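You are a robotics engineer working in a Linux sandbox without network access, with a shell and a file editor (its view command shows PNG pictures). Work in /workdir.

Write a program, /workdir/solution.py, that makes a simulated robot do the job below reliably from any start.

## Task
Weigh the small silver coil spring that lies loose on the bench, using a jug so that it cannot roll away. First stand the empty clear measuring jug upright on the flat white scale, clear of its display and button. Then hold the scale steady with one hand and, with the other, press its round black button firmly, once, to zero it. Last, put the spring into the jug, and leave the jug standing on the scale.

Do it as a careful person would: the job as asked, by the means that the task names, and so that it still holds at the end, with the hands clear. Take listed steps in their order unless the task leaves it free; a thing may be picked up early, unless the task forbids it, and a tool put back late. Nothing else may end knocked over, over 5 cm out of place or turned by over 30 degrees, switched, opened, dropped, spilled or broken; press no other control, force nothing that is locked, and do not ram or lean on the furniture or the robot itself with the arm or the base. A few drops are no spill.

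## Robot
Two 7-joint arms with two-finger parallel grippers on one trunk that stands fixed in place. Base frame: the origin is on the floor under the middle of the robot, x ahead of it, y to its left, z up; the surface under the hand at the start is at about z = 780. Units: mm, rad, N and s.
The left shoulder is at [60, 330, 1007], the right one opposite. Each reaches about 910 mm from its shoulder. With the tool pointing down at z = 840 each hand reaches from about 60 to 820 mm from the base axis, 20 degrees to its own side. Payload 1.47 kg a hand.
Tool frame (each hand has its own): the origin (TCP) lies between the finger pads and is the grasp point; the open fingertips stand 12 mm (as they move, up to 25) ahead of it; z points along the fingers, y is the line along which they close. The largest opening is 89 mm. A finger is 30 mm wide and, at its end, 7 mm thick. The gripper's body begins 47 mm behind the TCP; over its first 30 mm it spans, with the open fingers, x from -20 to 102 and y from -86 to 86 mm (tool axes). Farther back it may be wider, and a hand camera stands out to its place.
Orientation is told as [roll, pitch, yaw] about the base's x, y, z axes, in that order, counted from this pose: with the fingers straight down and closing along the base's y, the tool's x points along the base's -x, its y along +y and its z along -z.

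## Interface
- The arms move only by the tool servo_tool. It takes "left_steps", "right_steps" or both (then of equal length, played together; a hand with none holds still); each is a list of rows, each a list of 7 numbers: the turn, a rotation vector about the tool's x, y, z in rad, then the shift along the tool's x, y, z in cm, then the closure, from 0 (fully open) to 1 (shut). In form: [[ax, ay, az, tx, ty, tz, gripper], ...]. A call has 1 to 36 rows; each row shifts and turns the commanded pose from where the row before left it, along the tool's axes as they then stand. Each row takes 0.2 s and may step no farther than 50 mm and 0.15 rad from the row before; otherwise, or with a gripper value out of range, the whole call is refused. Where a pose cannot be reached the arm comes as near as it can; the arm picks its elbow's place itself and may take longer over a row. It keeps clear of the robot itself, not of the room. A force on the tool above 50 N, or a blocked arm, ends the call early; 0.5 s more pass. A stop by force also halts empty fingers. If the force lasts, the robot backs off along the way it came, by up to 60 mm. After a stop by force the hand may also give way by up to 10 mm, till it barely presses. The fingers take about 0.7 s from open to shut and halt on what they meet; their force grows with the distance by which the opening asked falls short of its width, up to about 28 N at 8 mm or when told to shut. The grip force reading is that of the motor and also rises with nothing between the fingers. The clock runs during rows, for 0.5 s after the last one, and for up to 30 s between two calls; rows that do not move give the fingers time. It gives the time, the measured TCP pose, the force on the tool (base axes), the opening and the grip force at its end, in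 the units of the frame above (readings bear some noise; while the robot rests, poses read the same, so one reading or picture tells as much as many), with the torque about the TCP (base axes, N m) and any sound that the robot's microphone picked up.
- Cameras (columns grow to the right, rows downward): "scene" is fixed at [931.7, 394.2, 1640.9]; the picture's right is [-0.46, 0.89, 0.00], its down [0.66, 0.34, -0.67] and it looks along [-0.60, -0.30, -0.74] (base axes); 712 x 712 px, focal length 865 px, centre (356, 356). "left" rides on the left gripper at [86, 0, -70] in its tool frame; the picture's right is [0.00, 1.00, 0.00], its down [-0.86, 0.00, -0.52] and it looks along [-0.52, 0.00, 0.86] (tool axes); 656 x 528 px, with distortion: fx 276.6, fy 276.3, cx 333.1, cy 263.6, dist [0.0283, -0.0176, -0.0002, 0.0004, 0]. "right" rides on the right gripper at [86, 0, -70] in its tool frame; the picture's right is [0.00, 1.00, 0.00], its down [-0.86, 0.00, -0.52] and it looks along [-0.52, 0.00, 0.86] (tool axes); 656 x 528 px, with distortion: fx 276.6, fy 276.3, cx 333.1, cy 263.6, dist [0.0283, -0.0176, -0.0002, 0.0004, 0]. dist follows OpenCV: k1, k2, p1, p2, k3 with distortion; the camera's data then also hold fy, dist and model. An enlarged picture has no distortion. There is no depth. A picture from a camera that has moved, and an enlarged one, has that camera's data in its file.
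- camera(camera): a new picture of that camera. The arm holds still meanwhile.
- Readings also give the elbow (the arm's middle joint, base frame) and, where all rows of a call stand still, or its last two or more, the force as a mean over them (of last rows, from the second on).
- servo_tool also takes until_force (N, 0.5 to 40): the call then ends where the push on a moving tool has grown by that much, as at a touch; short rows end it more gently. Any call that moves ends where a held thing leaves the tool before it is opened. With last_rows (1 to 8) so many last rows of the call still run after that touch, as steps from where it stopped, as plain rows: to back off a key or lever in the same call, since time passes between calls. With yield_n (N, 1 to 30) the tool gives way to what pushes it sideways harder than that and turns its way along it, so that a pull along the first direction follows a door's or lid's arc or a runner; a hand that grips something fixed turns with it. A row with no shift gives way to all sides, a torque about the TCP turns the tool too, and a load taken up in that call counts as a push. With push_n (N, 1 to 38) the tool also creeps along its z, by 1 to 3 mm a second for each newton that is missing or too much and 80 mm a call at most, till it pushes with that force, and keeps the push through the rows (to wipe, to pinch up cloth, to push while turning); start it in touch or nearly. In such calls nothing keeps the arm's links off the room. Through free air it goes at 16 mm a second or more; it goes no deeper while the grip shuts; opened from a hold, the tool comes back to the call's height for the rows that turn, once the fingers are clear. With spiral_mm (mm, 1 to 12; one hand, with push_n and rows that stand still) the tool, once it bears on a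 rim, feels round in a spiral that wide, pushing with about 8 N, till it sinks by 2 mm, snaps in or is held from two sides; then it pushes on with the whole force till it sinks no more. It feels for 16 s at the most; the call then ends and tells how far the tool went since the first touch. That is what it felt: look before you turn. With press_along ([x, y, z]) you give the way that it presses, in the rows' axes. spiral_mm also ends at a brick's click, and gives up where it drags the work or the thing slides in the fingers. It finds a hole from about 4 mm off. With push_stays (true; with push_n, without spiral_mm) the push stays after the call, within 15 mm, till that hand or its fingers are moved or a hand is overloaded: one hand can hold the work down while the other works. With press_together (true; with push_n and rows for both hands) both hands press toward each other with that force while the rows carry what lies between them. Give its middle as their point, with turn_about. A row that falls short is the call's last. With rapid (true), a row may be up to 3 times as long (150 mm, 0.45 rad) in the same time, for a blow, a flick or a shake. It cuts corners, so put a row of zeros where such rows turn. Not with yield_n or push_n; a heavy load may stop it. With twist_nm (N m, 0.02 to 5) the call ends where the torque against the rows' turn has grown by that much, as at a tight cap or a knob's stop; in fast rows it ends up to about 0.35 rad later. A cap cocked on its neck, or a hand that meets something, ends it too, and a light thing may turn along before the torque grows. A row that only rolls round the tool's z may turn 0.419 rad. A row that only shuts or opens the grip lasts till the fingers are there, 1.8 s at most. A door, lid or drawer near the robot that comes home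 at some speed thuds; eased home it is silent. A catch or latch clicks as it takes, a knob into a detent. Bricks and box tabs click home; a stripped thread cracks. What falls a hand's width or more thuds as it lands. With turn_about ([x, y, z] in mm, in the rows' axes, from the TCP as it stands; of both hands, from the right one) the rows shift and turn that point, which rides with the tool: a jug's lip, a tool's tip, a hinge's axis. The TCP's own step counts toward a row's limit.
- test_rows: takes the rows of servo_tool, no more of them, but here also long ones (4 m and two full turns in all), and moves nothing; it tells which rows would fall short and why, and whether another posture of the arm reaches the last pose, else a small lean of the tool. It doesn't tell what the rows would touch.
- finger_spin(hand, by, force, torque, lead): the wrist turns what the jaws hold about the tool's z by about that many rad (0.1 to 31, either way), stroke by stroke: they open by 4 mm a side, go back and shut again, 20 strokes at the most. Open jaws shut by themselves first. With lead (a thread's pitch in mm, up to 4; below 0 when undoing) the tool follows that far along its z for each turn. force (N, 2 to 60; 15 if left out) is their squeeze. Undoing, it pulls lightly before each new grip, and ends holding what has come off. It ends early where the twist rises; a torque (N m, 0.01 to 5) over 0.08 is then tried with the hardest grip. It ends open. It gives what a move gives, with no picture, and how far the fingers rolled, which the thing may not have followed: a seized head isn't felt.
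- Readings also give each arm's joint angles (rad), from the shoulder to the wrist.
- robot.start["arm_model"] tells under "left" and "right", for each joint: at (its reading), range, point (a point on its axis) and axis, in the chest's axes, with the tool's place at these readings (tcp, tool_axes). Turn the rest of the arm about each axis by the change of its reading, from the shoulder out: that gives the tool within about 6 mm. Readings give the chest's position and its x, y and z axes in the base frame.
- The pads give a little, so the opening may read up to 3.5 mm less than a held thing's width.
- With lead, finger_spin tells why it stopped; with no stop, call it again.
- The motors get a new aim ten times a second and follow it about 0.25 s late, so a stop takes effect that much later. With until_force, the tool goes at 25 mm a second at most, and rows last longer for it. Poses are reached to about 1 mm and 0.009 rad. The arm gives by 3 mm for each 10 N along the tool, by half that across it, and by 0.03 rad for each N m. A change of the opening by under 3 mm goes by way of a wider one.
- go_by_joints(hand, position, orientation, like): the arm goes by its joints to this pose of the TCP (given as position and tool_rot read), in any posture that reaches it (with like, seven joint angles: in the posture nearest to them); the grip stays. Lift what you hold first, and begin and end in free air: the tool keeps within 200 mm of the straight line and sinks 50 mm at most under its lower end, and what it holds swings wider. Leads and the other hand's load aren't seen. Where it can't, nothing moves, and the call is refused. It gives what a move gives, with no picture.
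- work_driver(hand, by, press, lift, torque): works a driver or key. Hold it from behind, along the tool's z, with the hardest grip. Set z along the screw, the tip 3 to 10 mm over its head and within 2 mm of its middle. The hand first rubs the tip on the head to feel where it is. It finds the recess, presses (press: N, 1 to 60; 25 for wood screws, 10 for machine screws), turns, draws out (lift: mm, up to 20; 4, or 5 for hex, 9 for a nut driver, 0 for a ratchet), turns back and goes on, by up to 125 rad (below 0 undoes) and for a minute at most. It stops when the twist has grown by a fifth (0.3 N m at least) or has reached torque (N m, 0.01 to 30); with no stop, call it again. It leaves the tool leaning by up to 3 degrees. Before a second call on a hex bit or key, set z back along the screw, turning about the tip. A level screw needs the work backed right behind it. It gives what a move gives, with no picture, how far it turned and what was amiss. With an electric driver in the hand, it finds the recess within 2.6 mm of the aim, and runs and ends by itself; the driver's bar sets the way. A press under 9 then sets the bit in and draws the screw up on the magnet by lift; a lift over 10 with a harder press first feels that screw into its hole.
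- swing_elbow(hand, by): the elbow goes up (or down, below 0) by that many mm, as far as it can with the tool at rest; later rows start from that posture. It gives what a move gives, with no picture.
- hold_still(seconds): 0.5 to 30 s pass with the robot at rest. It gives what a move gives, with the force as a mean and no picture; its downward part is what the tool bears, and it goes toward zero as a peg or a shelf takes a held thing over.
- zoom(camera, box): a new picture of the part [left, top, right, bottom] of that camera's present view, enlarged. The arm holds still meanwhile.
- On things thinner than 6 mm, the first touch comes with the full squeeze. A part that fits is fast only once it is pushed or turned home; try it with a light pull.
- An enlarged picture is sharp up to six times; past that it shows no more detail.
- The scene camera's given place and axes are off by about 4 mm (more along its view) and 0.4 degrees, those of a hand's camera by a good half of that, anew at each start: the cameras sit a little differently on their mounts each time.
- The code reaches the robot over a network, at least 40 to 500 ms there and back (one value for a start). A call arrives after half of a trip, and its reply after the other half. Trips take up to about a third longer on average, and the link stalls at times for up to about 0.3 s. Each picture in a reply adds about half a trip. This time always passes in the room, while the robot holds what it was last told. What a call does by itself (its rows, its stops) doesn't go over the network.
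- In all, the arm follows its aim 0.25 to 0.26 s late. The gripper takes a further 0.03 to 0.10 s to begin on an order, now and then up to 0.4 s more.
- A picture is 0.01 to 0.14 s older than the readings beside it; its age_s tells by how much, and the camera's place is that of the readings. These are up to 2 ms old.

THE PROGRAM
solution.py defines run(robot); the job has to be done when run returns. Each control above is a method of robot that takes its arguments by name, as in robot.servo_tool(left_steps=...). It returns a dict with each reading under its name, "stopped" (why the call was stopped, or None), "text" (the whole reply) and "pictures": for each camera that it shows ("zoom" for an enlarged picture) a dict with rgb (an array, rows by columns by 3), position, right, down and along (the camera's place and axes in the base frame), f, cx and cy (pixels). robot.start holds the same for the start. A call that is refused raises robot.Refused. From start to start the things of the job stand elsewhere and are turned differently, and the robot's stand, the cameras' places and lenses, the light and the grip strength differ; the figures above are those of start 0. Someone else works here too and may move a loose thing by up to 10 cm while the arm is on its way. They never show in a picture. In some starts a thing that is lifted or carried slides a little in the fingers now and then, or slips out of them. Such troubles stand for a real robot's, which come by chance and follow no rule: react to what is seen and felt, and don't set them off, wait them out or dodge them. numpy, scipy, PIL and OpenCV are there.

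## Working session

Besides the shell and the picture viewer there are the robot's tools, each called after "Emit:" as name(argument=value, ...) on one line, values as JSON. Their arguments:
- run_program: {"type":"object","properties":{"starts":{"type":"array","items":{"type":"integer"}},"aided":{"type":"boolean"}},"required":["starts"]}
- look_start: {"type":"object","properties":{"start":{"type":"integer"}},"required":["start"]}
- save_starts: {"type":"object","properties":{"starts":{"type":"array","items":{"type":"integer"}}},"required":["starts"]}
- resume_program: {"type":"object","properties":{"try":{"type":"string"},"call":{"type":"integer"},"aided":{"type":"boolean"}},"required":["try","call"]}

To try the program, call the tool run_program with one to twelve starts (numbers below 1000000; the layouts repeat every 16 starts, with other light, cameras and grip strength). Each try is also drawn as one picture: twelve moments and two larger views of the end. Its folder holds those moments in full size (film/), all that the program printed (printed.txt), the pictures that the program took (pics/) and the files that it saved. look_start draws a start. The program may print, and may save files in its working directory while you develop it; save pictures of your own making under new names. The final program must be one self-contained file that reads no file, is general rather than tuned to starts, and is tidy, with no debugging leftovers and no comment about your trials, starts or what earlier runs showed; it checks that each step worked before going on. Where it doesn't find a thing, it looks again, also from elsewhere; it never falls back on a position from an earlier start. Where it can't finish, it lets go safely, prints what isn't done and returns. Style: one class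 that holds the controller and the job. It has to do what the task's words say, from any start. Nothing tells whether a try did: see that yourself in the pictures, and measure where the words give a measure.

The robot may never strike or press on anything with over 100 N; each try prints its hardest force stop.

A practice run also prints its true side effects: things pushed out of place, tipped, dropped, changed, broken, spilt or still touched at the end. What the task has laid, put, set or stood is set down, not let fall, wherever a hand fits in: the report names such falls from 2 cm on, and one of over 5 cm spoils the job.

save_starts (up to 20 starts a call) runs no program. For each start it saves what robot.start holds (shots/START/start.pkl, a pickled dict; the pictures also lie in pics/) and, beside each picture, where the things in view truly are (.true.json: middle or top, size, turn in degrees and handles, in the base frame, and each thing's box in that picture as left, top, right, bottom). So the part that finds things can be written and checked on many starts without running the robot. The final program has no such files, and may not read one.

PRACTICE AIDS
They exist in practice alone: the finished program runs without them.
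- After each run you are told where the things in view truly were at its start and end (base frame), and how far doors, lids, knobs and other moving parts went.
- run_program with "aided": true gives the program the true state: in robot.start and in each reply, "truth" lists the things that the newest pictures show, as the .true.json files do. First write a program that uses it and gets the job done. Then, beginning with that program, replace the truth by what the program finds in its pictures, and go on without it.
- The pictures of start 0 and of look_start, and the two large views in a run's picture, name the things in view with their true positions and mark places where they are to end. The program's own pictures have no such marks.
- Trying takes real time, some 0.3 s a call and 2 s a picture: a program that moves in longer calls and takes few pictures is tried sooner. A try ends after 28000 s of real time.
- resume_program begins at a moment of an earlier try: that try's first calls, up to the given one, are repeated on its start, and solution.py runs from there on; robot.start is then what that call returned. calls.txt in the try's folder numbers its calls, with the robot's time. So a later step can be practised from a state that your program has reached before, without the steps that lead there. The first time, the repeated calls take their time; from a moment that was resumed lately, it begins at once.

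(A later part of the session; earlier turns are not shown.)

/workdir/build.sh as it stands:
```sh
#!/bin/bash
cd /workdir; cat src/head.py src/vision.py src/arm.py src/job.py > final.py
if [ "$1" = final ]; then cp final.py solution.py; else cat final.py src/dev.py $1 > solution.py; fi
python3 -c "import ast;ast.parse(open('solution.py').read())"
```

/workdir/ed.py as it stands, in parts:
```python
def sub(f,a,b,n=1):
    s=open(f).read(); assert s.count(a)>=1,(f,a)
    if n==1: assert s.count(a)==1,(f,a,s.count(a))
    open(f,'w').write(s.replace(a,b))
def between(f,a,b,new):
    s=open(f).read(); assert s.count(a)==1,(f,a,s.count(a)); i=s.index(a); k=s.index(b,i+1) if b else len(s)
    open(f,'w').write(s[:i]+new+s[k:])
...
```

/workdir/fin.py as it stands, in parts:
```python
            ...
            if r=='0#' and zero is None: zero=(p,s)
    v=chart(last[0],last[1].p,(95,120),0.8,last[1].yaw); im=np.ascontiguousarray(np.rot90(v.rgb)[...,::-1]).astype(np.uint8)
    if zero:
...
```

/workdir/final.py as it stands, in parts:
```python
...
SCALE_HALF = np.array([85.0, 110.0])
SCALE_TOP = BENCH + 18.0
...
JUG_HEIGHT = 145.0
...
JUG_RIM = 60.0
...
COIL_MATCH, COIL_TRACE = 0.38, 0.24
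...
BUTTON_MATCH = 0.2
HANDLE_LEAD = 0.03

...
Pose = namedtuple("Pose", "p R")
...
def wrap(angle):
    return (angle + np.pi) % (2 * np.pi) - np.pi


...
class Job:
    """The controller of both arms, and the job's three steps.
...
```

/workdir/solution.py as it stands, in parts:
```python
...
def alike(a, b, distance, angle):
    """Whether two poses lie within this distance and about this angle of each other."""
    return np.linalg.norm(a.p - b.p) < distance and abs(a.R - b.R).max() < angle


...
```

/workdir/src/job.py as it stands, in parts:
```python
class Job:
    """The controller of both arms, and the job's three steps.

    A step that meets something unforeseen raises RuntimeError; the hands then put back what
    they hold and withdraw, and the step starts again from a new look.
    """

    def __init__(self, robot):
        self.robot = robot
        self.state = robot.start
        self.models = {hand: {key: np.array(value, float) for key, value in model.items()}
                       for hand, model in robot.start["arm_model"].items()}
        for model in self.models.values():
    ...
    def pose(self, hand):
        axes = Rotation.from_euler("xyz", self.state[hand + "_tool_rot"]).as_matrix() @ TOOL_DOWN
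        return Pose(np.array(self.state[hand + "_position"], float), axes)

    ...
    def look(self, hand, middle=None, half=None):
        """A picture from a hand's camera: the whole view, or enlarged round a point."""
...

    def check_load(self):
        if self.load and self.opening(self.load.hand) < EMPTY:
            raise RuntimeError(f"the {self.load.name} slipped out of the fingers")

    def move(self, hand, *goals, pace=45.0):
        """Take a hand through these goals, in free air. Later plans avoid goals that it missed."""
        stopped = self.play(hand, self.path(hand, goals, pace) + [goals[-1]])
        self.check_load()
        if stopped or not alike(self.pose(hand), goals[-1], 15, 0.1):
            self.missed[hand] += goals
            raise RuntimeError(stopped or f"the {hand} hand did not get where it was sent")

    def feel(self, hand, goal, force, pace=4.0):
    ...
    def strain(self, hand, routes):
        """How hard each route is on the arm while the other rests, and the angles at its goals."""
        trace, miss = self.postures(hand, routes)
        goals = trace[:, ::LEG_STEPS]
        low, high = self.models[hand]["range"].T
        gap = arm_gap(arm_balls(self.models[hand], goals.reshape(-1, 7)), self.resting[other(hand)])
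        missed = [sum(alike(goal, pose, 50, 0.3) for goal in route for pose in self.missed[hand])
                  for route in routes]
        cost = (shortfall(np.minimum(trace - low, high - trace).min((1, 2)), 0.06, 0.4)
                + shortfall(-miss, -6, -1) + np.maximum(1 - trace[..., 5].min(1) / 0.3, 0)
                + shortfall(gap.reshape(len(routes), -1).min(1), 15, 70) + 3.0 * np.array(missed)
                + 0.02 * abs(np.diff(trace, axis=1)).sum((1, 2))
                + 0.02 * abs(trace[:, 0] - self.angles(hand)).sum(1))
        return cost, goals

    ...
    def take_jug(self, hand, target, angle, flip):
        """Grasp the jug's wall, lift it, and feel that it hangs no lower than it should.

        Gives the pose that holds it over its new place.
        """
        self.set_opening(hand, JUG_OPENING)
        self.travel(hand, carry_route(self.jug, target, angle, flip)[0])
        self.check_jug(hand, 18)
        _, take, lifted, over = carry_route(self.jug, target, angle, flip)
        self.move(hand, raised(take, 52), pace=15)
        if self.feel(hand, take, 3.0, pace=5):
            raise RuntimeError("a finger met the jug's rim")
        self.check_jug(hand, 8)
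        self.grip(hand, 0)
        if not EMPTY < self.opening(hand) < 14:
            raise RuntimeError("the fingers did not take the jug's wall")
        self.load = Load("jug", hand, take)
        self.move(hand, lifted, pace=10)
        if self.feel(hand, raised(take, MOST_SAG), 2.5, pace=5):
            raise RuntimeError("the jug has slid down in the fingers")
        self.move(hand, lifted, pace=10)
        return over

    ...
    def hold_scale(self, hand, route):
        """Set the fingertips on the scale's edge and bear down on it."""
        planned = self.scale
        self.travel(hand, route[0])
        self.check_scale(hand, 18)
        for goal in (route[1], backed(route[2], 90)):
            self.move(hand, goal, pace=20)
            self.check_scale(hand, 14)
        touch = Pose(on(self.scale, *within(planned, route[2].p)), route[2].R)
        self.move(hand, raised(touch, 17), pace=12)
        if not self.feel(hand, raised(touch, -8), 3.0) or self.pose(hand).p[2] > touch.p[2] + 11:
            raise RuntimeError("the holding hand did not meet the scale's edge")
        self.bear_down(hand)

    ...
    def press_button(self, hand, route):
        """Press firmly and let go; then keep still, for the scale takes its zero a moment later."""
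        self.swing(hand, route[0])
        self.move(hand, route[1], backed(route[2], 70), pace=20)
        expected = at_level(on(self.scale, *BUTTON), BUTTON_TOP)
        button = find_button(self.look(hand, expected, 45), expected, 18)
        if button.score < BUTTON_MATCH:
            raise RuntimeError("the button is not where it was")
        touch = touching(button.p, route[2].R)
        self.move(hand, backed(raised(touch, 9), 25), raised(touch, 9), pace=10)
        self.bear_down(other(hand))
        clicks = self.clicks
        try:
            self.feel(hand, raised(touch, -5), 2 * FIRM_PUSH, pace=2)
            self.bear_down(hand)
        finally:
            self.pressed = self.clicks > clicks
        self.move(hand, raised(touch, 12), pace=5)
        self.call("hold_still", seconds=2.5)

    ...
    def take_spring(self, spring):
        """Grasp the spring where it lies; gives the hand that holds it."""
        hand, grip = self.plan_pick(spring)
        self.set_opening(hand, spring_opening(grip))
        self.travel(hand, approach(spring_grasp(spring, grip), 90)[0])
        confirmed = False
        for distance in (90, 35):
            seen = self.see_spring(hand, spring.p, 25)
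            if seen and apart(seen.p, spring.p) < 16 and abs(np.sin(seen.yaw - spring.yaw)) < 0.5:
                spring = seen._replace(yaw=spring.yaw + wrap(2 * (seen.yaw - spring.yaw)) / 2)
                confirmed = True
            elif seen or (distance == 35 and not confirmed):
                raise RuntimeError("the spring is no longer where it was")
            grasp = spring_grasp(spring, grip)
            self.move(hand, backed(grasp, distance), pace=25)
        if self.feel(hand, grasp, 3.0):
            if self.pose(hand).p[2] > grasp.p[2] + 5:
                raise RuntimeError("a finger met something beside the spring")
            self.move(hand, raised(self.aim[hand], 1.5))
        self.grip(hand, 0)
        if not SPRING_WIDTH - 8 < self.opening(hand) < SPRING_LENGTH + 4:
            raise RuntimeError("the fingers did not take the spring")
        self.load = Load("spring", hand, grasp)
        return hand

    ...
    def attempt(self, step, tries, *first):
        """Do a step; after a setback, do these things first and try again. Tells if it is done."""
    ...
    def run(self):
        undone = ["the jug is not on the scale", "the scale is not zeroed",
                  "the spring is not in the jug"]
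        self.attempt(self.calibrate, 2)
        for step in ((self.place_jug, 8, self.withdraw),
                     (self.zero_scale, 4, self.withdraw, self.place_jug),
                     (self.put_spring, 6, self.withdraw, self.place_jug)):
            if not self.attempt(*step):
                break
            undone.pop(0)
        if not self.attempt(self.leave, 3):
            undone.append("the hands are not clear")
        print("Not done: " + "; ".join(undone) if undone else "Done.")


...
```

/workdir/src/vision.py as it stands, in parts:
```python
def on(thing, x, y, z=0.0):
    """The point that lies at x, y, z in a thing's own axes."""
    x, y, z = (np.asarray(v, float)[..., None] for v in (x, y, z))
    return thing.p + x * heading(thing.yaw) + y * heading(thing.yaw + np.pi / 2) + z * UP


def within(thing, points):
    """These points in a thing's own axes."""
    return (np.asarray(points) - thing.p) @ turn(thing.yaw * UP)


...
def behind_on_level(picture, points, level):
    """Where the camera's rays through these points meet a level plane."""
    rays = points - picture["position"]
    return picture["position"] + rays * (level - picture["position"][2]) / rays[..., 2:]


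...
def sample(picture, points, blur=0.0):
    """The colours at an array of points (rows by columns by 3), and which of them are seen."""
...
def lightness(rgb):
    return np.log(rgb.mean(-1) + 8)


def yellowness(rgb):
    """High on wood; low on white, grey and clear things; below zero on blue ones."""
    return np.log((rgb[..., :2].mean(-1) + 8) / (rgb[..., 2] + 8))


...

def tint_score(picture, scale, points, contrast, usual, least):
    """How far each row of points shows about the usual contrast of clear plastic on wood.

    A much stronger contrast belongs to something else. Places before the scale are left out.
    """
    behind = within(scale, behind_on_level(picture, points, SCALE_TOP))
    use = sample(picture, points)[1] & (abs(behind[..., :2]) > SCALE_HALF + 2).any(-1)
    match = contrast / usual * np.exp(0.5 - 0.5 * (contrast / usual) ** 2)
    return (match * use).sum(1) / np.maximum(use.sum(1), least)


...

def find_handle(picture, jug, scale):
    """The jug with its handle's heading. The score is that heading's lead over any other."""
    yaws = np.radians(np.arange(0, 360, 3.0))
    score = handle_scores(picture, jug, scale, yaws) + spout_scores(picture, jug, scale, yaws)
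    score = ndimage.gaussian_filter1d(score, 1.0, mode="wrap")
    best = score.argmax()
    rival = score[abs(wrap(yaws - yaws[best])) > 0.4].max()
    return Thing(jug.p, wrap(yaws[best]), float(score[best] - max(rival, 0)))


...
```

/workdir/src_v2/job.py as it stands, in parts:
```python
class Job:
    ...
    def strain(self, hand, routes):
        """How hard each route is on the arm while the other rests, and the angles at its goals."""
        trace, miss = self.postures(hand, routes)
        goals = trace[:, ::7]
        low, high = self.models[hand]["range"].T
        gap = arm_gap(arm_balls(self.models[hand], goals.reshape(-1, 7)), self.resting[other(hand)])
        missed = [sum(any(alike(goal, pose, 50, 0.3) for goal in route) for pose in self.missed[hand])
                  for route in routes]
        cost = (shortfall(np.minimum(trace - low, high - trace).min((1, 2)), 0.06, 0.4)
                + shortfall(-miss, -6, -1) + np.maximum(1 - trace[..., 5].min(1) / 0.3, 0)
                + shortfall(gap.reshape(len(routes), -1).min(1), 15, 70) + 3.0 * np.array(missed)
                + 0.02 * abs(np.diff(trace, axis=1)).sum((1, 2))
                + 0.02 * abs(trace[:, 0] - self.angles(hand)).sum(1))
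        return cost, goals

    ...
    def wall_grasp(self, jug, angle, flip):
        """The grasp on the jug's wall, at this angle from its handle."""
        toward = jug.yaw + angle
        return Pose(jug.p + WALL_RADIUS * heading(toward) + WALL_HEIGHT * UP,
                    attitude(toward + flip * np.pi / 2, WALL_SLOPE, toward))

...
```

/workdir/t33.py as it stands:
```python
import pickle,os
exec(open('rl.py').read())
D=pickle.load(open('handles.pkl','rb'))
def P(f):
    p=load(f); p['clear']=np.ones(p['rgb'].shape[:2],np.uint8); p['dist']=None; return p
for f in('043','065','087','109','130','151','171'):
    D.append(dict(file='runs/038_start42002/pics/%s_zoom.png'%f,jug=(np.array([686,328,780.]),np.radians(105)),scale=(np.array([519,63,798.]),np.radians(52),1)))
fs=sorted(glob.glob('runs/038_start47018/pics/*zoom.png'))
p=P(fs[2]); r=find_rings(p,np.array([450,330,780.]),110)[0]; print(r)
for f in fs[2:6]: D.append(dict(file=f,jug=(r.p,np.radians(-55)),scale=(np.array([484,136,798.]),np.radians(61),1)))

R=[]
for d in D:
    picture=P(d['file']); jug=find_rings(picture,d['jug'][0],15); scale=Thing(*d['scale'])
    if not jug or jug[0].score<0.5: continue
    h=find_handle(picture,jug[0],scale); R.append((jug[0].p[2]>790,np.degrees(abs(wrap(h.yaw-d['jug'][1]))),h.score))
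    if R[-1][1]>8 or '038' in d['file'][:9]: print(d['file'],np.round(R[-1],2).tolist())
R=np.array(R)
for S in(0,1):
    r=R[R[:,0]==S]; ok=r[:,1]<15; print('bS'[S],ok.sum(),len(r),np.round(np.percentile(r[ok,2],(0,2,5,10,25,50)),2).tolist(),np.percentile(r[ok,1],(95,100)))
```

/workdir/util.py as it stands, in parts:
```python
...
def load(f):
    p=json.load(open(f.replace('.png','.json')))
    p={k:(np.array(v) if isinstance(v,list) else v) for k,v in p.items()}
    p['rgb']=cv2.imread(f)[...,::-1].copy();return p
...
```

```bash
cd /workdir && python3 - <<'EOF'
from ed import *
between(V,'def tint_score','def find_handle','''def sample_off_scale(picture, scale, points):
    """The colours at a block of points, and which are seen with no scale behind them."""
    rgb, seen = sample(picture, points.reshape(-1, *points.shape[2:]), 1.0)
    behind = within(scale, behind_on_level(picture, points, SCALE_TOP))
    off_scale = (abs(behind[..., :2]) > SCALE_HALF + 2).any(-1)
    return rgb.reshape(points.shape), seen.reshape(off_scale.shape) & off_scale


def faint_match(contrast, use, least):
    """For each row, how near its contrasts are to 1: clear plastic gives no stronger ones."""
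    match = contrast * np.exp(0.5 - 0.5 * contrast ** 2)
    return (match * use).sum(1) / np.maximum(use.sum(1), least)


def handle_scores(picture, jug, scale, yaws):
    """How much the strip beside the jug looks like its handle, at each of these headings."""
    out, across = np.meshgrid(np.arange(68, 97, 3.0), np.arange(-25, 25.1, 1.25), indexing="ij")
    points = np.array([on(jug._replace(yaw=yaw), out, across, 126) for yaw in yaws])
    rgb, free = sample_off_scale(picture, scale, points)
    looks = np.stack([yellowness(rgb), 0.15 * lightness(rgb)], -1)
    middle, left, right = (np.median(looks[:, :, abs(across[0] - at) < width], axis=2)
                           for at, width in ((0, 8), (-18, 5), (18, 5)))
    agree = ((middle - left) * (middle - right)).sum(-1)
    return faint_match(np.sign(agree) * np.sqrt(abs(agree)) / 0.13, free[..., 6:-6].all(2), 5)


def spout_scores(picture, jug, scale, yaws):
    """How much the rim looks like the spout's outline, opposite each of these headings."""
    aside = np.radians(np.arange(-18, 19, 2.0))[:, None]
    radii = JUG_RIM + 12 * np.exp(-(aside / 0.315) ** 2) + (-3, 3)
    points = np.array([on(jug._replace(yaw=yaw), -radii * np.cos(aside), radii * np.sin(aside),
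                          JUG_HEIGHT) for yaw in yaws])
    rgb, free = sample_off_scale(picture, scale, points)
    looks = yellowness(rgb) + 0.12 * lightness(rgb)
    return faint_match((looks[..., 1] - looks[..., 0]) / 0.06, free.all(2), 15)


''')
sub(H,'HANDLE_LEAD = 0.03','HANDLE_LEAD = 0.3')
sub(J,'''    def check_load(self):
''','''    def balk(self, hand, pose, why):
        """End an attempt. Later plans avoid putting the fingers where this pose has them."""
        self.missed[hand] += [pose, Pose(pose.p, pose.R * (-1, -1, 1))]
        raise RuntimeError(why)

    def check_load(self):
''')
sub(J,'''raise RuntimeError("a finger met the jug's rim")''','''self.balk(hand, take, "a finger met something on the way to the jug's wall")''')
sub(J,'''raise RuntimeError("the fingers did not take the jug's wall")''','''self.balk(hand, take, "the fingers did not take the jug's wall")''')
sub(J,'''raise RuntimeError("the holding hand did not meet the scale's edge")''','''self.balk(hand, touch, "the holding hand did not meet the scale's edge")''')
sub(J,'''raise RuntimeError("a finger met something beside the spring")''','''self.balk(hand, grasp, "a finger met something beside the spring")''')
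sub(J,'''raise RuntimeError("the fingers did not take the spring")''','''self.balk(hand, grasp, "the fingers did not take the spring")''')
sub(J,'''raise RuntimeError("the button is not where it was")''','''self.balk(hand, route[2], "the button is not seen where it was")''')
EOF
./build.sh final; python3 t33.py; python3 lint.py; grep -n "raise RuntimeError" src/job.py | sed 's/  */ /g'
```

```text
Thing(p=array([450., 331., 780.]), yaw=0.0, score=0.9935528635978699)
runs/011_start1/pics/097_zoom.png [1.0, 134.0, 0.04]
runs/011_start2/pics/087_zoom.png [1.0, 133.0, 0.08]
runs/011_start5/pics/085_zoom.png [1.0, 178.0, 0.14]
runs/011_start5/pics/102_zoom.png [1.0, 178.0, 0.11]
runs/038_start42002/pics/043_zoom.png [0.0, 0.0, 1.11]
runs/038_start42002/pics/065_zoom.png [0.0, 0.0, 1.12]
runs/038_start42002/pics/087_zoom.png [0.0, 0.0, 1.11]
runs/038_start42002/pics/109_zoom.png [0.0, 0.0, 1.15]
runs/038_start42002/pics/130_zoom.png [0.0, 0.0, 1.13]
runs/038_start42002/pics/151_zoom.png [0.0, 0.0, 1.07]
runs/038_start42002/pics/171_zoom.png [0.0, 0.0, 1.08]
runs/038_start47018/pics/041_zoom.png [0.0, 2.0, 0.32]
runs/038_start47018/pics/044_zoom.png [0.0, 2.0, 0.55]
runs/038_start47018/pics/046_zoom.png [0.0, 2.0, 0.21]
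runs/038_start47018/pics/048_zoom.png [0.0, 5.0, 0.84]
b 93 93 [0.21, 0.47, 0.56, 0.72, 0.92, 1.09] [2. 5.]
S 202 206 [0.03, 0.14, 0.19, 0.25, 0.48, 0.79] [2. 4.]
undefined move pace
unused local swing None
131: raise RuntimeError(why)
135: raise RuntimeError(f"the {self.load.name} slipped out of the fingers")
143: raise RuntimeError(stopped or f"the {hand} hand did not get where it was sent")
150: raise RuntimeError(stopped)
179: raise RuntimeError(stopped)
291: raise RuntimeError("the jug leaves no room for the hands")
452: raise RuntimeError("the scale with the jug on it is not where it was")
471: raise RuntimeError("the scale and a standing jug were not both found")
492: raise RuntimeError("the spring was not found")
510: raise RuntimeError("the jug is no longer where it was")
519: raise RuntimeError("the scale is no longer where it was")
553: raise RuntimeError("the jug does not stand right on the pan")
574: raise RuntimeError("the jug has slid down in the fingers")
594: raise RuntimeError("the display does not show zero")
619: raise RuntimeError(f"the {hand} hand finds no firm support")
657: raise RuntimeError("the spring is not in the jug")
671: raise RuntimeError("the spring is no longer where it was")
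692: raise RuntimeError("the jug is no longer where it was")
```

```bash
cd /workdir && python3 - <<'EOF'
from ed import *
between(J,'    def balk(','    def check_load(','''    def balk(self, hand, why, *poses):
        """End an attempt. Later plans avoid the hand's present pose, and these other ones."""
        self.missed[hand] += [self.aim[hand], *poses]
        raise RuntimeError(why)

''')
sub(J,'''        """Take a hand through these goals, in free air. Later plans avoid goals that it missed."""''','''        """Take a hand through these goals, in free air."""''')
sub(J,'''            self.missed[hand] += goals
            raise RuntimeError(stopped or f"the {hand} hand did not get where it was sent")
''','''            self.balk(hand, stopped or f"the {hand} hand did not get where it was sent", *goals)
''')
sub(J,'''        missed = [sum(alike(goal, pose, 50, 0.3) for goal in route for pose in self.missed[hand])
                  for route in routes]
''','''        missed = [sum(any(alike(goal, pose, 50, 0.3) for goal in route)
                      for pose in self.missed[hand]) for route in routes]
''')
sub(J,'''self.balk(hand, take, "a finger met something on the way to the jug's wall")''','''self.balk(hand, "a finger met the jug's top", wall_grasp(self.jug, angle, -flip))''')
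sub(J,'''self.balk(hand, take, "the fingers did not take the jug's wall")''','''self.balk(hand, "the fingers did not take the jug's wall")''')
sub(J,'self.balk(hand, touch, ','self.balk(hand, ')
sub(J,'self.balk(hand, grasp, ','self.balk(hand, ',2)
sub(J,'''self.balk(hand, route[2], "the button is not seen where it was")''','''self.balk(hand, "the button is not where it was", route[2])''')
sub(J,'''raise RuntimeError("the jug is no longer where it was")''','''self.balk(hand, "the jug is no longer where it was")''',2)
sub(J,'''raise RuntimeError("the scale is no longer where it was")''','''self.balk(hand, "the scale is no longer where it was")''')
sub(J,'''raise RuntimeError("the spring is no longer where it was")''','''self.balk(hand, "the spring is no longer where it was")''')
sub(J,'''raise RuntimeError(f"the {hand} hand finds no firm support")''','''self.balk(hand, f"the {hand} hand finds no firm support")''')
sub(J,'(self.place_jug, 8, self.withdraw)','(self.place_jug, 10, self.withdraw)')
sub(J,'(self.zero_scale, 4, ','(self.zero_scale, 5, ')
sub(J,'''    they hold and withdraw, and the step starts again from a new look.''','''    they hold and withdraw, and the step starts again from a new look and with a new plan.''')
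EOF
./build.sh final; python3 lint.py; awk 'length>100' solution.py; grep -n "balk" src/job.py | sed 's/  */ /g'; ./build.sh
```

```text
undefined move pace
unused local swing None
128: def balk(self, hand, why, *poses):
142: self.balk(hand, stopped or f"the {hand} hand did not get where it was sent", *goals)
509: self.balk(hand, "the jug is no longer where it was")
518: self.balk(hand, "the scale is no longer where it was")
565: self.balk(hand, "a finger met the jug's top", wall_grasp(self.jug, angle, -flip))
569: self.balk(hand, "the fingers did not take the jug's wall")
606: self.balk(hand, "the holding hand did not meet the scale's edge")
618: self.balk(hand, f"the {hand} hand finds no firm support")
627: self.balk(hand, "the button is not where it was", route[2])
670: self.balk(hand, "the spring is no longer where it was")
675: self.balk(hand, "a finger met something beside the spring")
679: self.balk(hand, "the fingers did not take the spring")
691: self.balk(hand, "the jug is no longer where it was")
```

Emit:
resume_program(try="038_start42002", call=25)

```text
start 42002: the program ran to its end; ended at 203 s after 106 calls; force stops 0; side effects: none; picture: runs/040_start42002/film.png
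truly, at the start (base frame, mm): measuring jug middle [600.0, 339.0, 852.0], turned 106.0 degrees; parts scale pan top [505.0, 74.0, 798.0], turned 52.0 degrees; parts scale middle [519.0, 63.0, 789.0], turned 52.0 degrees; parts scale tare button middle [621.0, 53.0, 799.0], slid to -0.0 (shut 0.0, open 2.0); coil spring middle [635.0, -329.0, 791.0], turned 164.0 degrees; thread tape spool middle [550.0, -245.0, 787.0], turned -90.0 degrees
truly, at the end (base frame, mm): measuring jug middle [514.0, 86.0, 870.0], turned 66.0 degrees; parts scale pan top [505.0, 74.0, 798.0], turned 52.0 degrees; parts scale middle [519.0, 63.0, 789.0], turned 52.0 degrees; parts scale tare button middle [621.0, 53.0, 799.0], slid to -0.0 (shut 0.0, open 2.0); coil spring middle [508.0, 43.0, 813.0], turned 168.0 degrees; thread tape spool middle [550.0, -245.0, 787.0], turned -90.0 degrees
truly, parts that move: parts scale tare button slides from 0 (shut) to 2 (open) mm: -0 at the start, -0 to 2 on the way, -0 at the end; bit case latch turns from 0 (shut) to 100 (open) degrees: -0 at the start, -0 to -0 on the way, -0 at the end; inner red case latch turns from 0 (shut) to 110 (open) degrees: 0 at the start, 0 to 0 on the way, 0 at the end; red case lid turns from 0 (shut) to 100 (open) degrees: -0 at the start, -0 to -0 on the way, -0 at the end; outer red case latch turns from 0 (shut) to 110 (open) degrees: 0 at the start, 0 to 0 on the way, 0 at the end; bit case lid turns from 0 (shut) to 100 (open) degrees: -0 at the start, -0 to -0 on the way, -0 at the end
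Done.
```

```bash
cd /workdir && cat > src/probe5.py <<'EOF'

_F={'handle':True,'button':1,'spring':1,'scale':1,'drop':1}
_fh=find_handle
def find_handle(p,jug,scale):
    t=_fh(p,jug,scale)
    if jug.p[2]<790: return t._replace(yaw=wrap(t.yaw+np.pi/2))
    return t
_pc=Job.plan_carry
def _pc2(self):
    r=_pc(self); print('PROBE carry',r[0],'turn %.0f angle %.0f flip %d'%(np.degrees(r[1].yaw-self.scale.yaw),np.degrees(r[2]),r[3])); return r
Job.plan_carry=_pc2
_cs=Job.check_scale
def _cs2(self,hand,tol):
    if _F['scale'] and tol==14: _F['scale']=0; self.balk(hand,'probe scale')
    return _cs(self,hand,tol)
Job.check_scale=_cs2
_fb2=find_button
def find_button(p,n,r):
    t=_fb2(p,n,r)
    if r==18 and _F['button'] and _in.stack()[1].function=='press_button': _F['button']=0; return t._replace(score=0)
    return t
_ss=Job.see_spring
def _ss2(self,hand,near,half,least=COIL_TRACE):
    r=_ss(self,hand,near,half,least)
    if half==25 and _F['spring']: _F['spring']=0; return r and r._replace(p=r.p+30)
    return r
Job.see_spring=_ss2
_sr=Job.see_ring
def _sr2(self,picture,near,half):
    if self.load and self.load.name=='spring' and _F['drop']: _F['drop']=0; return None
    return _sr(self,picture,near,half)
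Job.see_ring=_sr2
EOF
./build.sh src/probe5.py
```

```text
(no output)
```

Emit:
run_program(starts=[2,7,13,9], aided=true)

```text
start 2: the program ran to its end; ended at 361 s after 217 calls; force stops 0; side effects: none; picture: runs/041_start2/film.png
truly, at the start (base frame, mm): measuring jug middle [600.0, 339.0, 852.0], turned 106.0 degrees; parts scale pan top [505.0, 74.0, 798.0], turned 52.0 degrees; parts scale middle [519.0, 63.0, 789.0], turned 52.0 degrees; parts scale tare button middle [621.0, 53.0, 799.0], slid to -0.0 (shut 0.0, open 2.0); coil spring middle [635.0, -329.0, 791.0], turned 164.0 degrees
truly, at the end (base frame, mm): measuring jug middle [501.0, 85.0, 870.0], turned 112.0 degrees; parts scale pan top [505.0, 74.0, 798.0], turned 52.0 degrees; parts scale middle [519.0, 63.0, 789.0], turned 52.0 degrees; parts scale tare button middle [621.0, 53.0, 799.0], slid to -0.0 (shut 0.0, open 2.0); coil spring middle [523.0, 95.0, 813.0], turned -151.0 degrees; thread tape spool middle [550.0, -245.0, 787.0], turned -90.0 degrees
truly, parts that move: parts scale tare button slides from 0 (shut) to 2 (open) mm: -0 at the start, -0 to 2 on the way, -0 at the end; inner red case latch turns from 0 (shut) to 110 (open) degrees: 0 at the start, 0 to 0 on the way, 0 at the end; outer red case latch turns from 0 (shut) to 110 (open) degrees: 0 at the start, 0 to 0 on the way, 0 at the end; red case lid turns from 0 (shut) to 100 (open) degrees: -0 at the start, -0 to -0 on the way, -0 at the end; bit case latch turns from 0 (shut) to 100 (open) degrees: -0 at the start, -0 to -0 on the way, -0 at the end; bit case lid turns from 0 (shut) to 100 (open) degrees: -0 at the start, -0 to -0 on the way, -0 at the end
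PROBE carry left turn 150 angle 90 flip -1
zero_scale: probe scale
zero_scale: the button is not where it was
put_spring: the spring is no longer where it was
put_spring: the jug is no longer where it was
Done.

start 7: the program ran to its end; ended at 398 s after 255 calls; force stops 0; side effects: none; picture: runs/041_start7/film.png
truly, at the start (base frame, mm): measuring jug middle [492.0, 349.0, 852.0], turned -36.0 degrees; parts scale pan top [468.0, -50.0, 798.0], turned -90.0 degrees; parts scale middle [450.0, -50.0, 789.0], turned -90.0 degrees; parts scale tare button middle [364.0, -105.0, 799.0], slid to -0.0 (shut 0.0, open 2.0); coil spring middle [570.0, -223.0, 791.0], turned -29.0 degrees
truly, at the end (base frame, mm): measuring jug middle [476.0, -68.0, 870.0], turned -84.0 degrees; parts scale pan top [468.0, -50.0, 798.0], turned -90.0 degrees; parts scale middle [450.0, -50.0, 789.0], turned -90.0 degrees; parts scale tare button middle [364.0, -105.0, 799.0], slid to -0.0 (shut 0.0, open 2.0); coil spring middle [472.0, -55.0, 813.0], turned -38.0 degrees; thread tape spool middle [370.0, -370.0, 787.0], turned -90.0 degrees
truly, parts that move: parts scale tare button slides from 0 (shut) to 2 (open) mm: -0 at the start, -0 to 2 on the way, -0 at the end; inner red case latch turns from 0 (shut) to 110 (open) degrees: 0 at the start, 0 to 0 on the way, 0 at the end; outer red case latch turns from 0 (shut) to 110 (open) degrees: 0 at the start, 0 to 0 on the way, 0 at the end; red case lid turns from 0 (shut) to 100 (open) degrees: -0 at the start, -0 to -0 on the way, -0 at the end; carton end flap turns from -70 (shut) to 40 (open) degrees: -0.1 at the start, -0.1 to -0.1 on the way, -0.1 at the end; bit case latch turns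 from 0 (shut) to 100 (open) degrees: -0 at the start, -0 to -0 on the way, -0 at the end; bit case lid turns from 0 (shut) to 100 (open) degrees: -0 at the start, -0 to -0 on the way, -0 at the end
PROBE carry left turn 90 angle 90 flip 1
place_jug: a finger met the jug's top
PROBE carry left turn 90 angle 90 flip 1
place_jug: a finger met the jug's top
PROBE carry left turn 90 angle -90 flip -1
place_jug: a finger met the jug's top
PROBE carry left turn 90 angle 65 flip 1
zero_scale: probe scale
zero_scale: the button is not where it was
put_spring: the spring is no longer where it was
put_spring: the jug is no longer where it was
Done.

start 13: the program ran to its end; ended at 370 s after 241 calls; force stops 0; side effects: none; picture: runs/041_start13/film.png
truly, at the start (base frame, mm): measuring jug middle [639.0, 336.0, 852.0], turned 23.0 degrees; parts scale pan top [591.0, 65.0, 798.0], turned 157.0 degrees; parts scale middle [598.0, 82.0, 789.0], turned 157.0 degrees; parts scale tare button middle [580.0, 182.0, 799.0], slid to -0.0 (shut 0.0, open 2.0); coil spring middle [422.0, 20.0, 791.0], turned 60.0 degrees
truly, at the end (base frame, mm): measuring jug middle [607.0, 59.0, 870.0], turned -22.0 degrees; parts scale pan top [591.0, 65.0, 798.0], turned 158.0 degrees; parts scale middle [598.0, 82.0, 789.0], turned 158.0 degrees; parts scale tare button middle [580.0, 182.0, 799.0], slid to -0.0 (shut 0.0, open 2.0); coil spring middle [615.0, 46.0, 813.0], turned 64.0 degrees; thread tape spool middle [550.0, -266.0, 787.0], turned -90.0 degrees
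truly, parts that move: parts scale tare button slides from 0 (shut) to 2 (open) mm: -0 at the start, -0 to 2 on the way, -0 at the end; inner red case latch turns from 0 (shut) to 110 (open) degrees: 0 at the start, 0 to 0 on the way, 0 at the end; red case lid turns from 0 (shut) to 100 (open) degrees: -0 at the start, -0 to -0 on the way, -0 at the end; outer red case latch turns from 0 (shut) to 110 (open) degrees: 0 at the start, 0 to 0 on the way, 0 at the end; carton end flap turns from -70 (shut) to 40 (open) degrees: -0.1 at the start, -0.1 to -0.1 on the way, -0.1 at the end; carton bottom flap turns from -100 (shut) to 30 (open) degrees: 0.1 at the start, 0.1 to 0.1 on the way, 0.1 at the end; carton top flap turns from -60 (shut) to 65 (open) degrees: 0 at the start, 0 to 0 on the way, 0 at the end; bit case latch turns from 0 (shut) to 100 (open) degrees: -0 at the start, -0 to -0 on the way, -0 at the end
PROBE carry left turn 0 angle 90 flip -1
place_jug: the jug does not stand right on the pan
PROBE carry left turn 180 angle 90 flip 1
zero_scale: probe scale
zero_scale: the button is not where it was
put_spring: the spring is no longer where it was
put_spring: the jug is no longer where it was
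Done.

start 9: the program ran to its end; ended at 460 s after 254 calls; force stops 0; side effects: none; picture: runs/041_start9/film.png
truly, at the start (base frame, mm): measuring jug middle [551.0, 475.0, 852.0], turned -107.0 degrees; parts scale pan top [616.0, 74.0, 798.0], turned -33.0 degrees; parts scale middle [606.0, 59.0, 789.0], turned -33.0 degrees; parts scale tare button middle [606.0, -43.0, 799.0], slid to -0.0 (shut 0.0, open 2.0); coil spring middle [471.0, -129.0, 791.0], turned -159.0 degrees
truly, at the end (base frame, mm): measuring jug middle [603.0, 78.0, 870.0], turned 159.0 degrees; parts scale pan top [616.0, 74.0, 798.0], turned -33.0 degrees; parts scale middle [606.0, 59.0, 789.0], turned -33.0 degrees; parts scale tare button middle [606.0, -43.0, 799.0], slid to -0.0 (shut 0.0, open 2.0); coil spring middle [605.0, 102.0, 813.0], turned -165.0 degrees; thread tape spool middle [500.0, -259.0, 787.0], turned -90.0 degrees
truly, parts that move: parts scale tare button slides from 0 (shut) to 2 (open) mm: -0 at the start, -0 to 2 on the way, -0 at the end; inner red case latch turns from 0 (shut) to 110 (open) degrees: 0 at the start, 0 to 0 on the way, 0 at the end; outer red case latch turns from 0 (shut) to 110 (open) degrees: 0 at the start, 0 to 0 on the way, 0 at the end; red case lid turns from 0 (shut) to 100 (open) degrees: -0 at the start, -0 to -0 on the way, -0 at the end; bit case latch turns from 0 (shut) to 100 (open) degrees: -0 at the start, -0 to -0 on the way, -0 at the end; bit case lid turns from 0 (shut) to 100 (open) degrees: -0 at the start, -0 to -0 on the way, -0 at the end
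PROBE carry left turn 0 angle -90 flip -1
place_jug: a finger met the jug's top
PROBE carry left turn 0 angle 90 flip 1
place_jug: the jug does not stand right on the pan
PROBE carry left turn 180 angle -90 flip 1
zero_scale: probe scale
zero_scale: the button is not where it was
put_spring: the spring is no longer where it was
put_spring: the jug is no longer where it was
Done.
```

```bash
cd /workdir; for r in runs/041_start*; do echo $r clicks $(grep -c "click" $r/log.txt) signs $(grep "read_signs" $r/log.txt | awk '{print $2}' | tr '\n' ' '); done
sed -i "s/^    v=chart(last\[0\]/    if last is None: print(run[5:],'no view of the scale'); continue\n    v=chart(last[0]/" fin.py; python3 fin.py 038 | tail -6; cp m.png m38.png; python3 fin.py 041; cp m.png m41.png
python3 -c "
import cv2,numpy as np
a=[cv2.imread(f) for f in('m37.png','m38.png','m41.png')]; m=np.vstack(a); cv2.imwrite('m.png',cv2.resize(m,None,fx=0.7,fy=0.7,interpolation=cv2.INTER_AREA))"
./build.sh final; md5sum solution.py; cp solution.py cand_042.py; grep -c "_log\|PROBE" solution.py
```

```text
runs/041_start13 clicks 1 signs 0#
runs/041_start2 clicks 1 signs 0#
runs/041_start7 clicks 1 signs 0#
runs/041_start9 clicks 1 signs 0#
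038_start42002 no view of the scale
038_start43013 ['##0#', '0#', '###'] hold_still 1
038_start44006 ['##0#', '0#', '###'] hold_still 1
038_start45015 ['##0#', '0#', '###'] hold_still 1
038_start46008 ['##0#', '0#', '###'] hold_still 1
038_start47018 [None, '##0#', '0#', '###', '###'] hold_still 1
041_start2 ['##0#', '##0#', '##0#', '##0#', '##0#', '##0#', '##0#', '##0#', '0#', '0#', '0#', '0#', '0#', '0#', '0#', '###'] hold_still 1
041_start7 ['##0#', '##0#', '##0#', '0#', '0#', '0#', '###'] hold_still 1
041_start9 ['####', '#####', '##0#', '##0#', '##0#', '0#', '0#', '0#', '###'] hold_still 1
041_start13 ['##0#', '##0#', '##0#', '####', '##0#', '0#', '0#', '0#', '###'] hold_still 1
17ee3dcc34582bb1592c8c56da0dc693  solution.py
0
```

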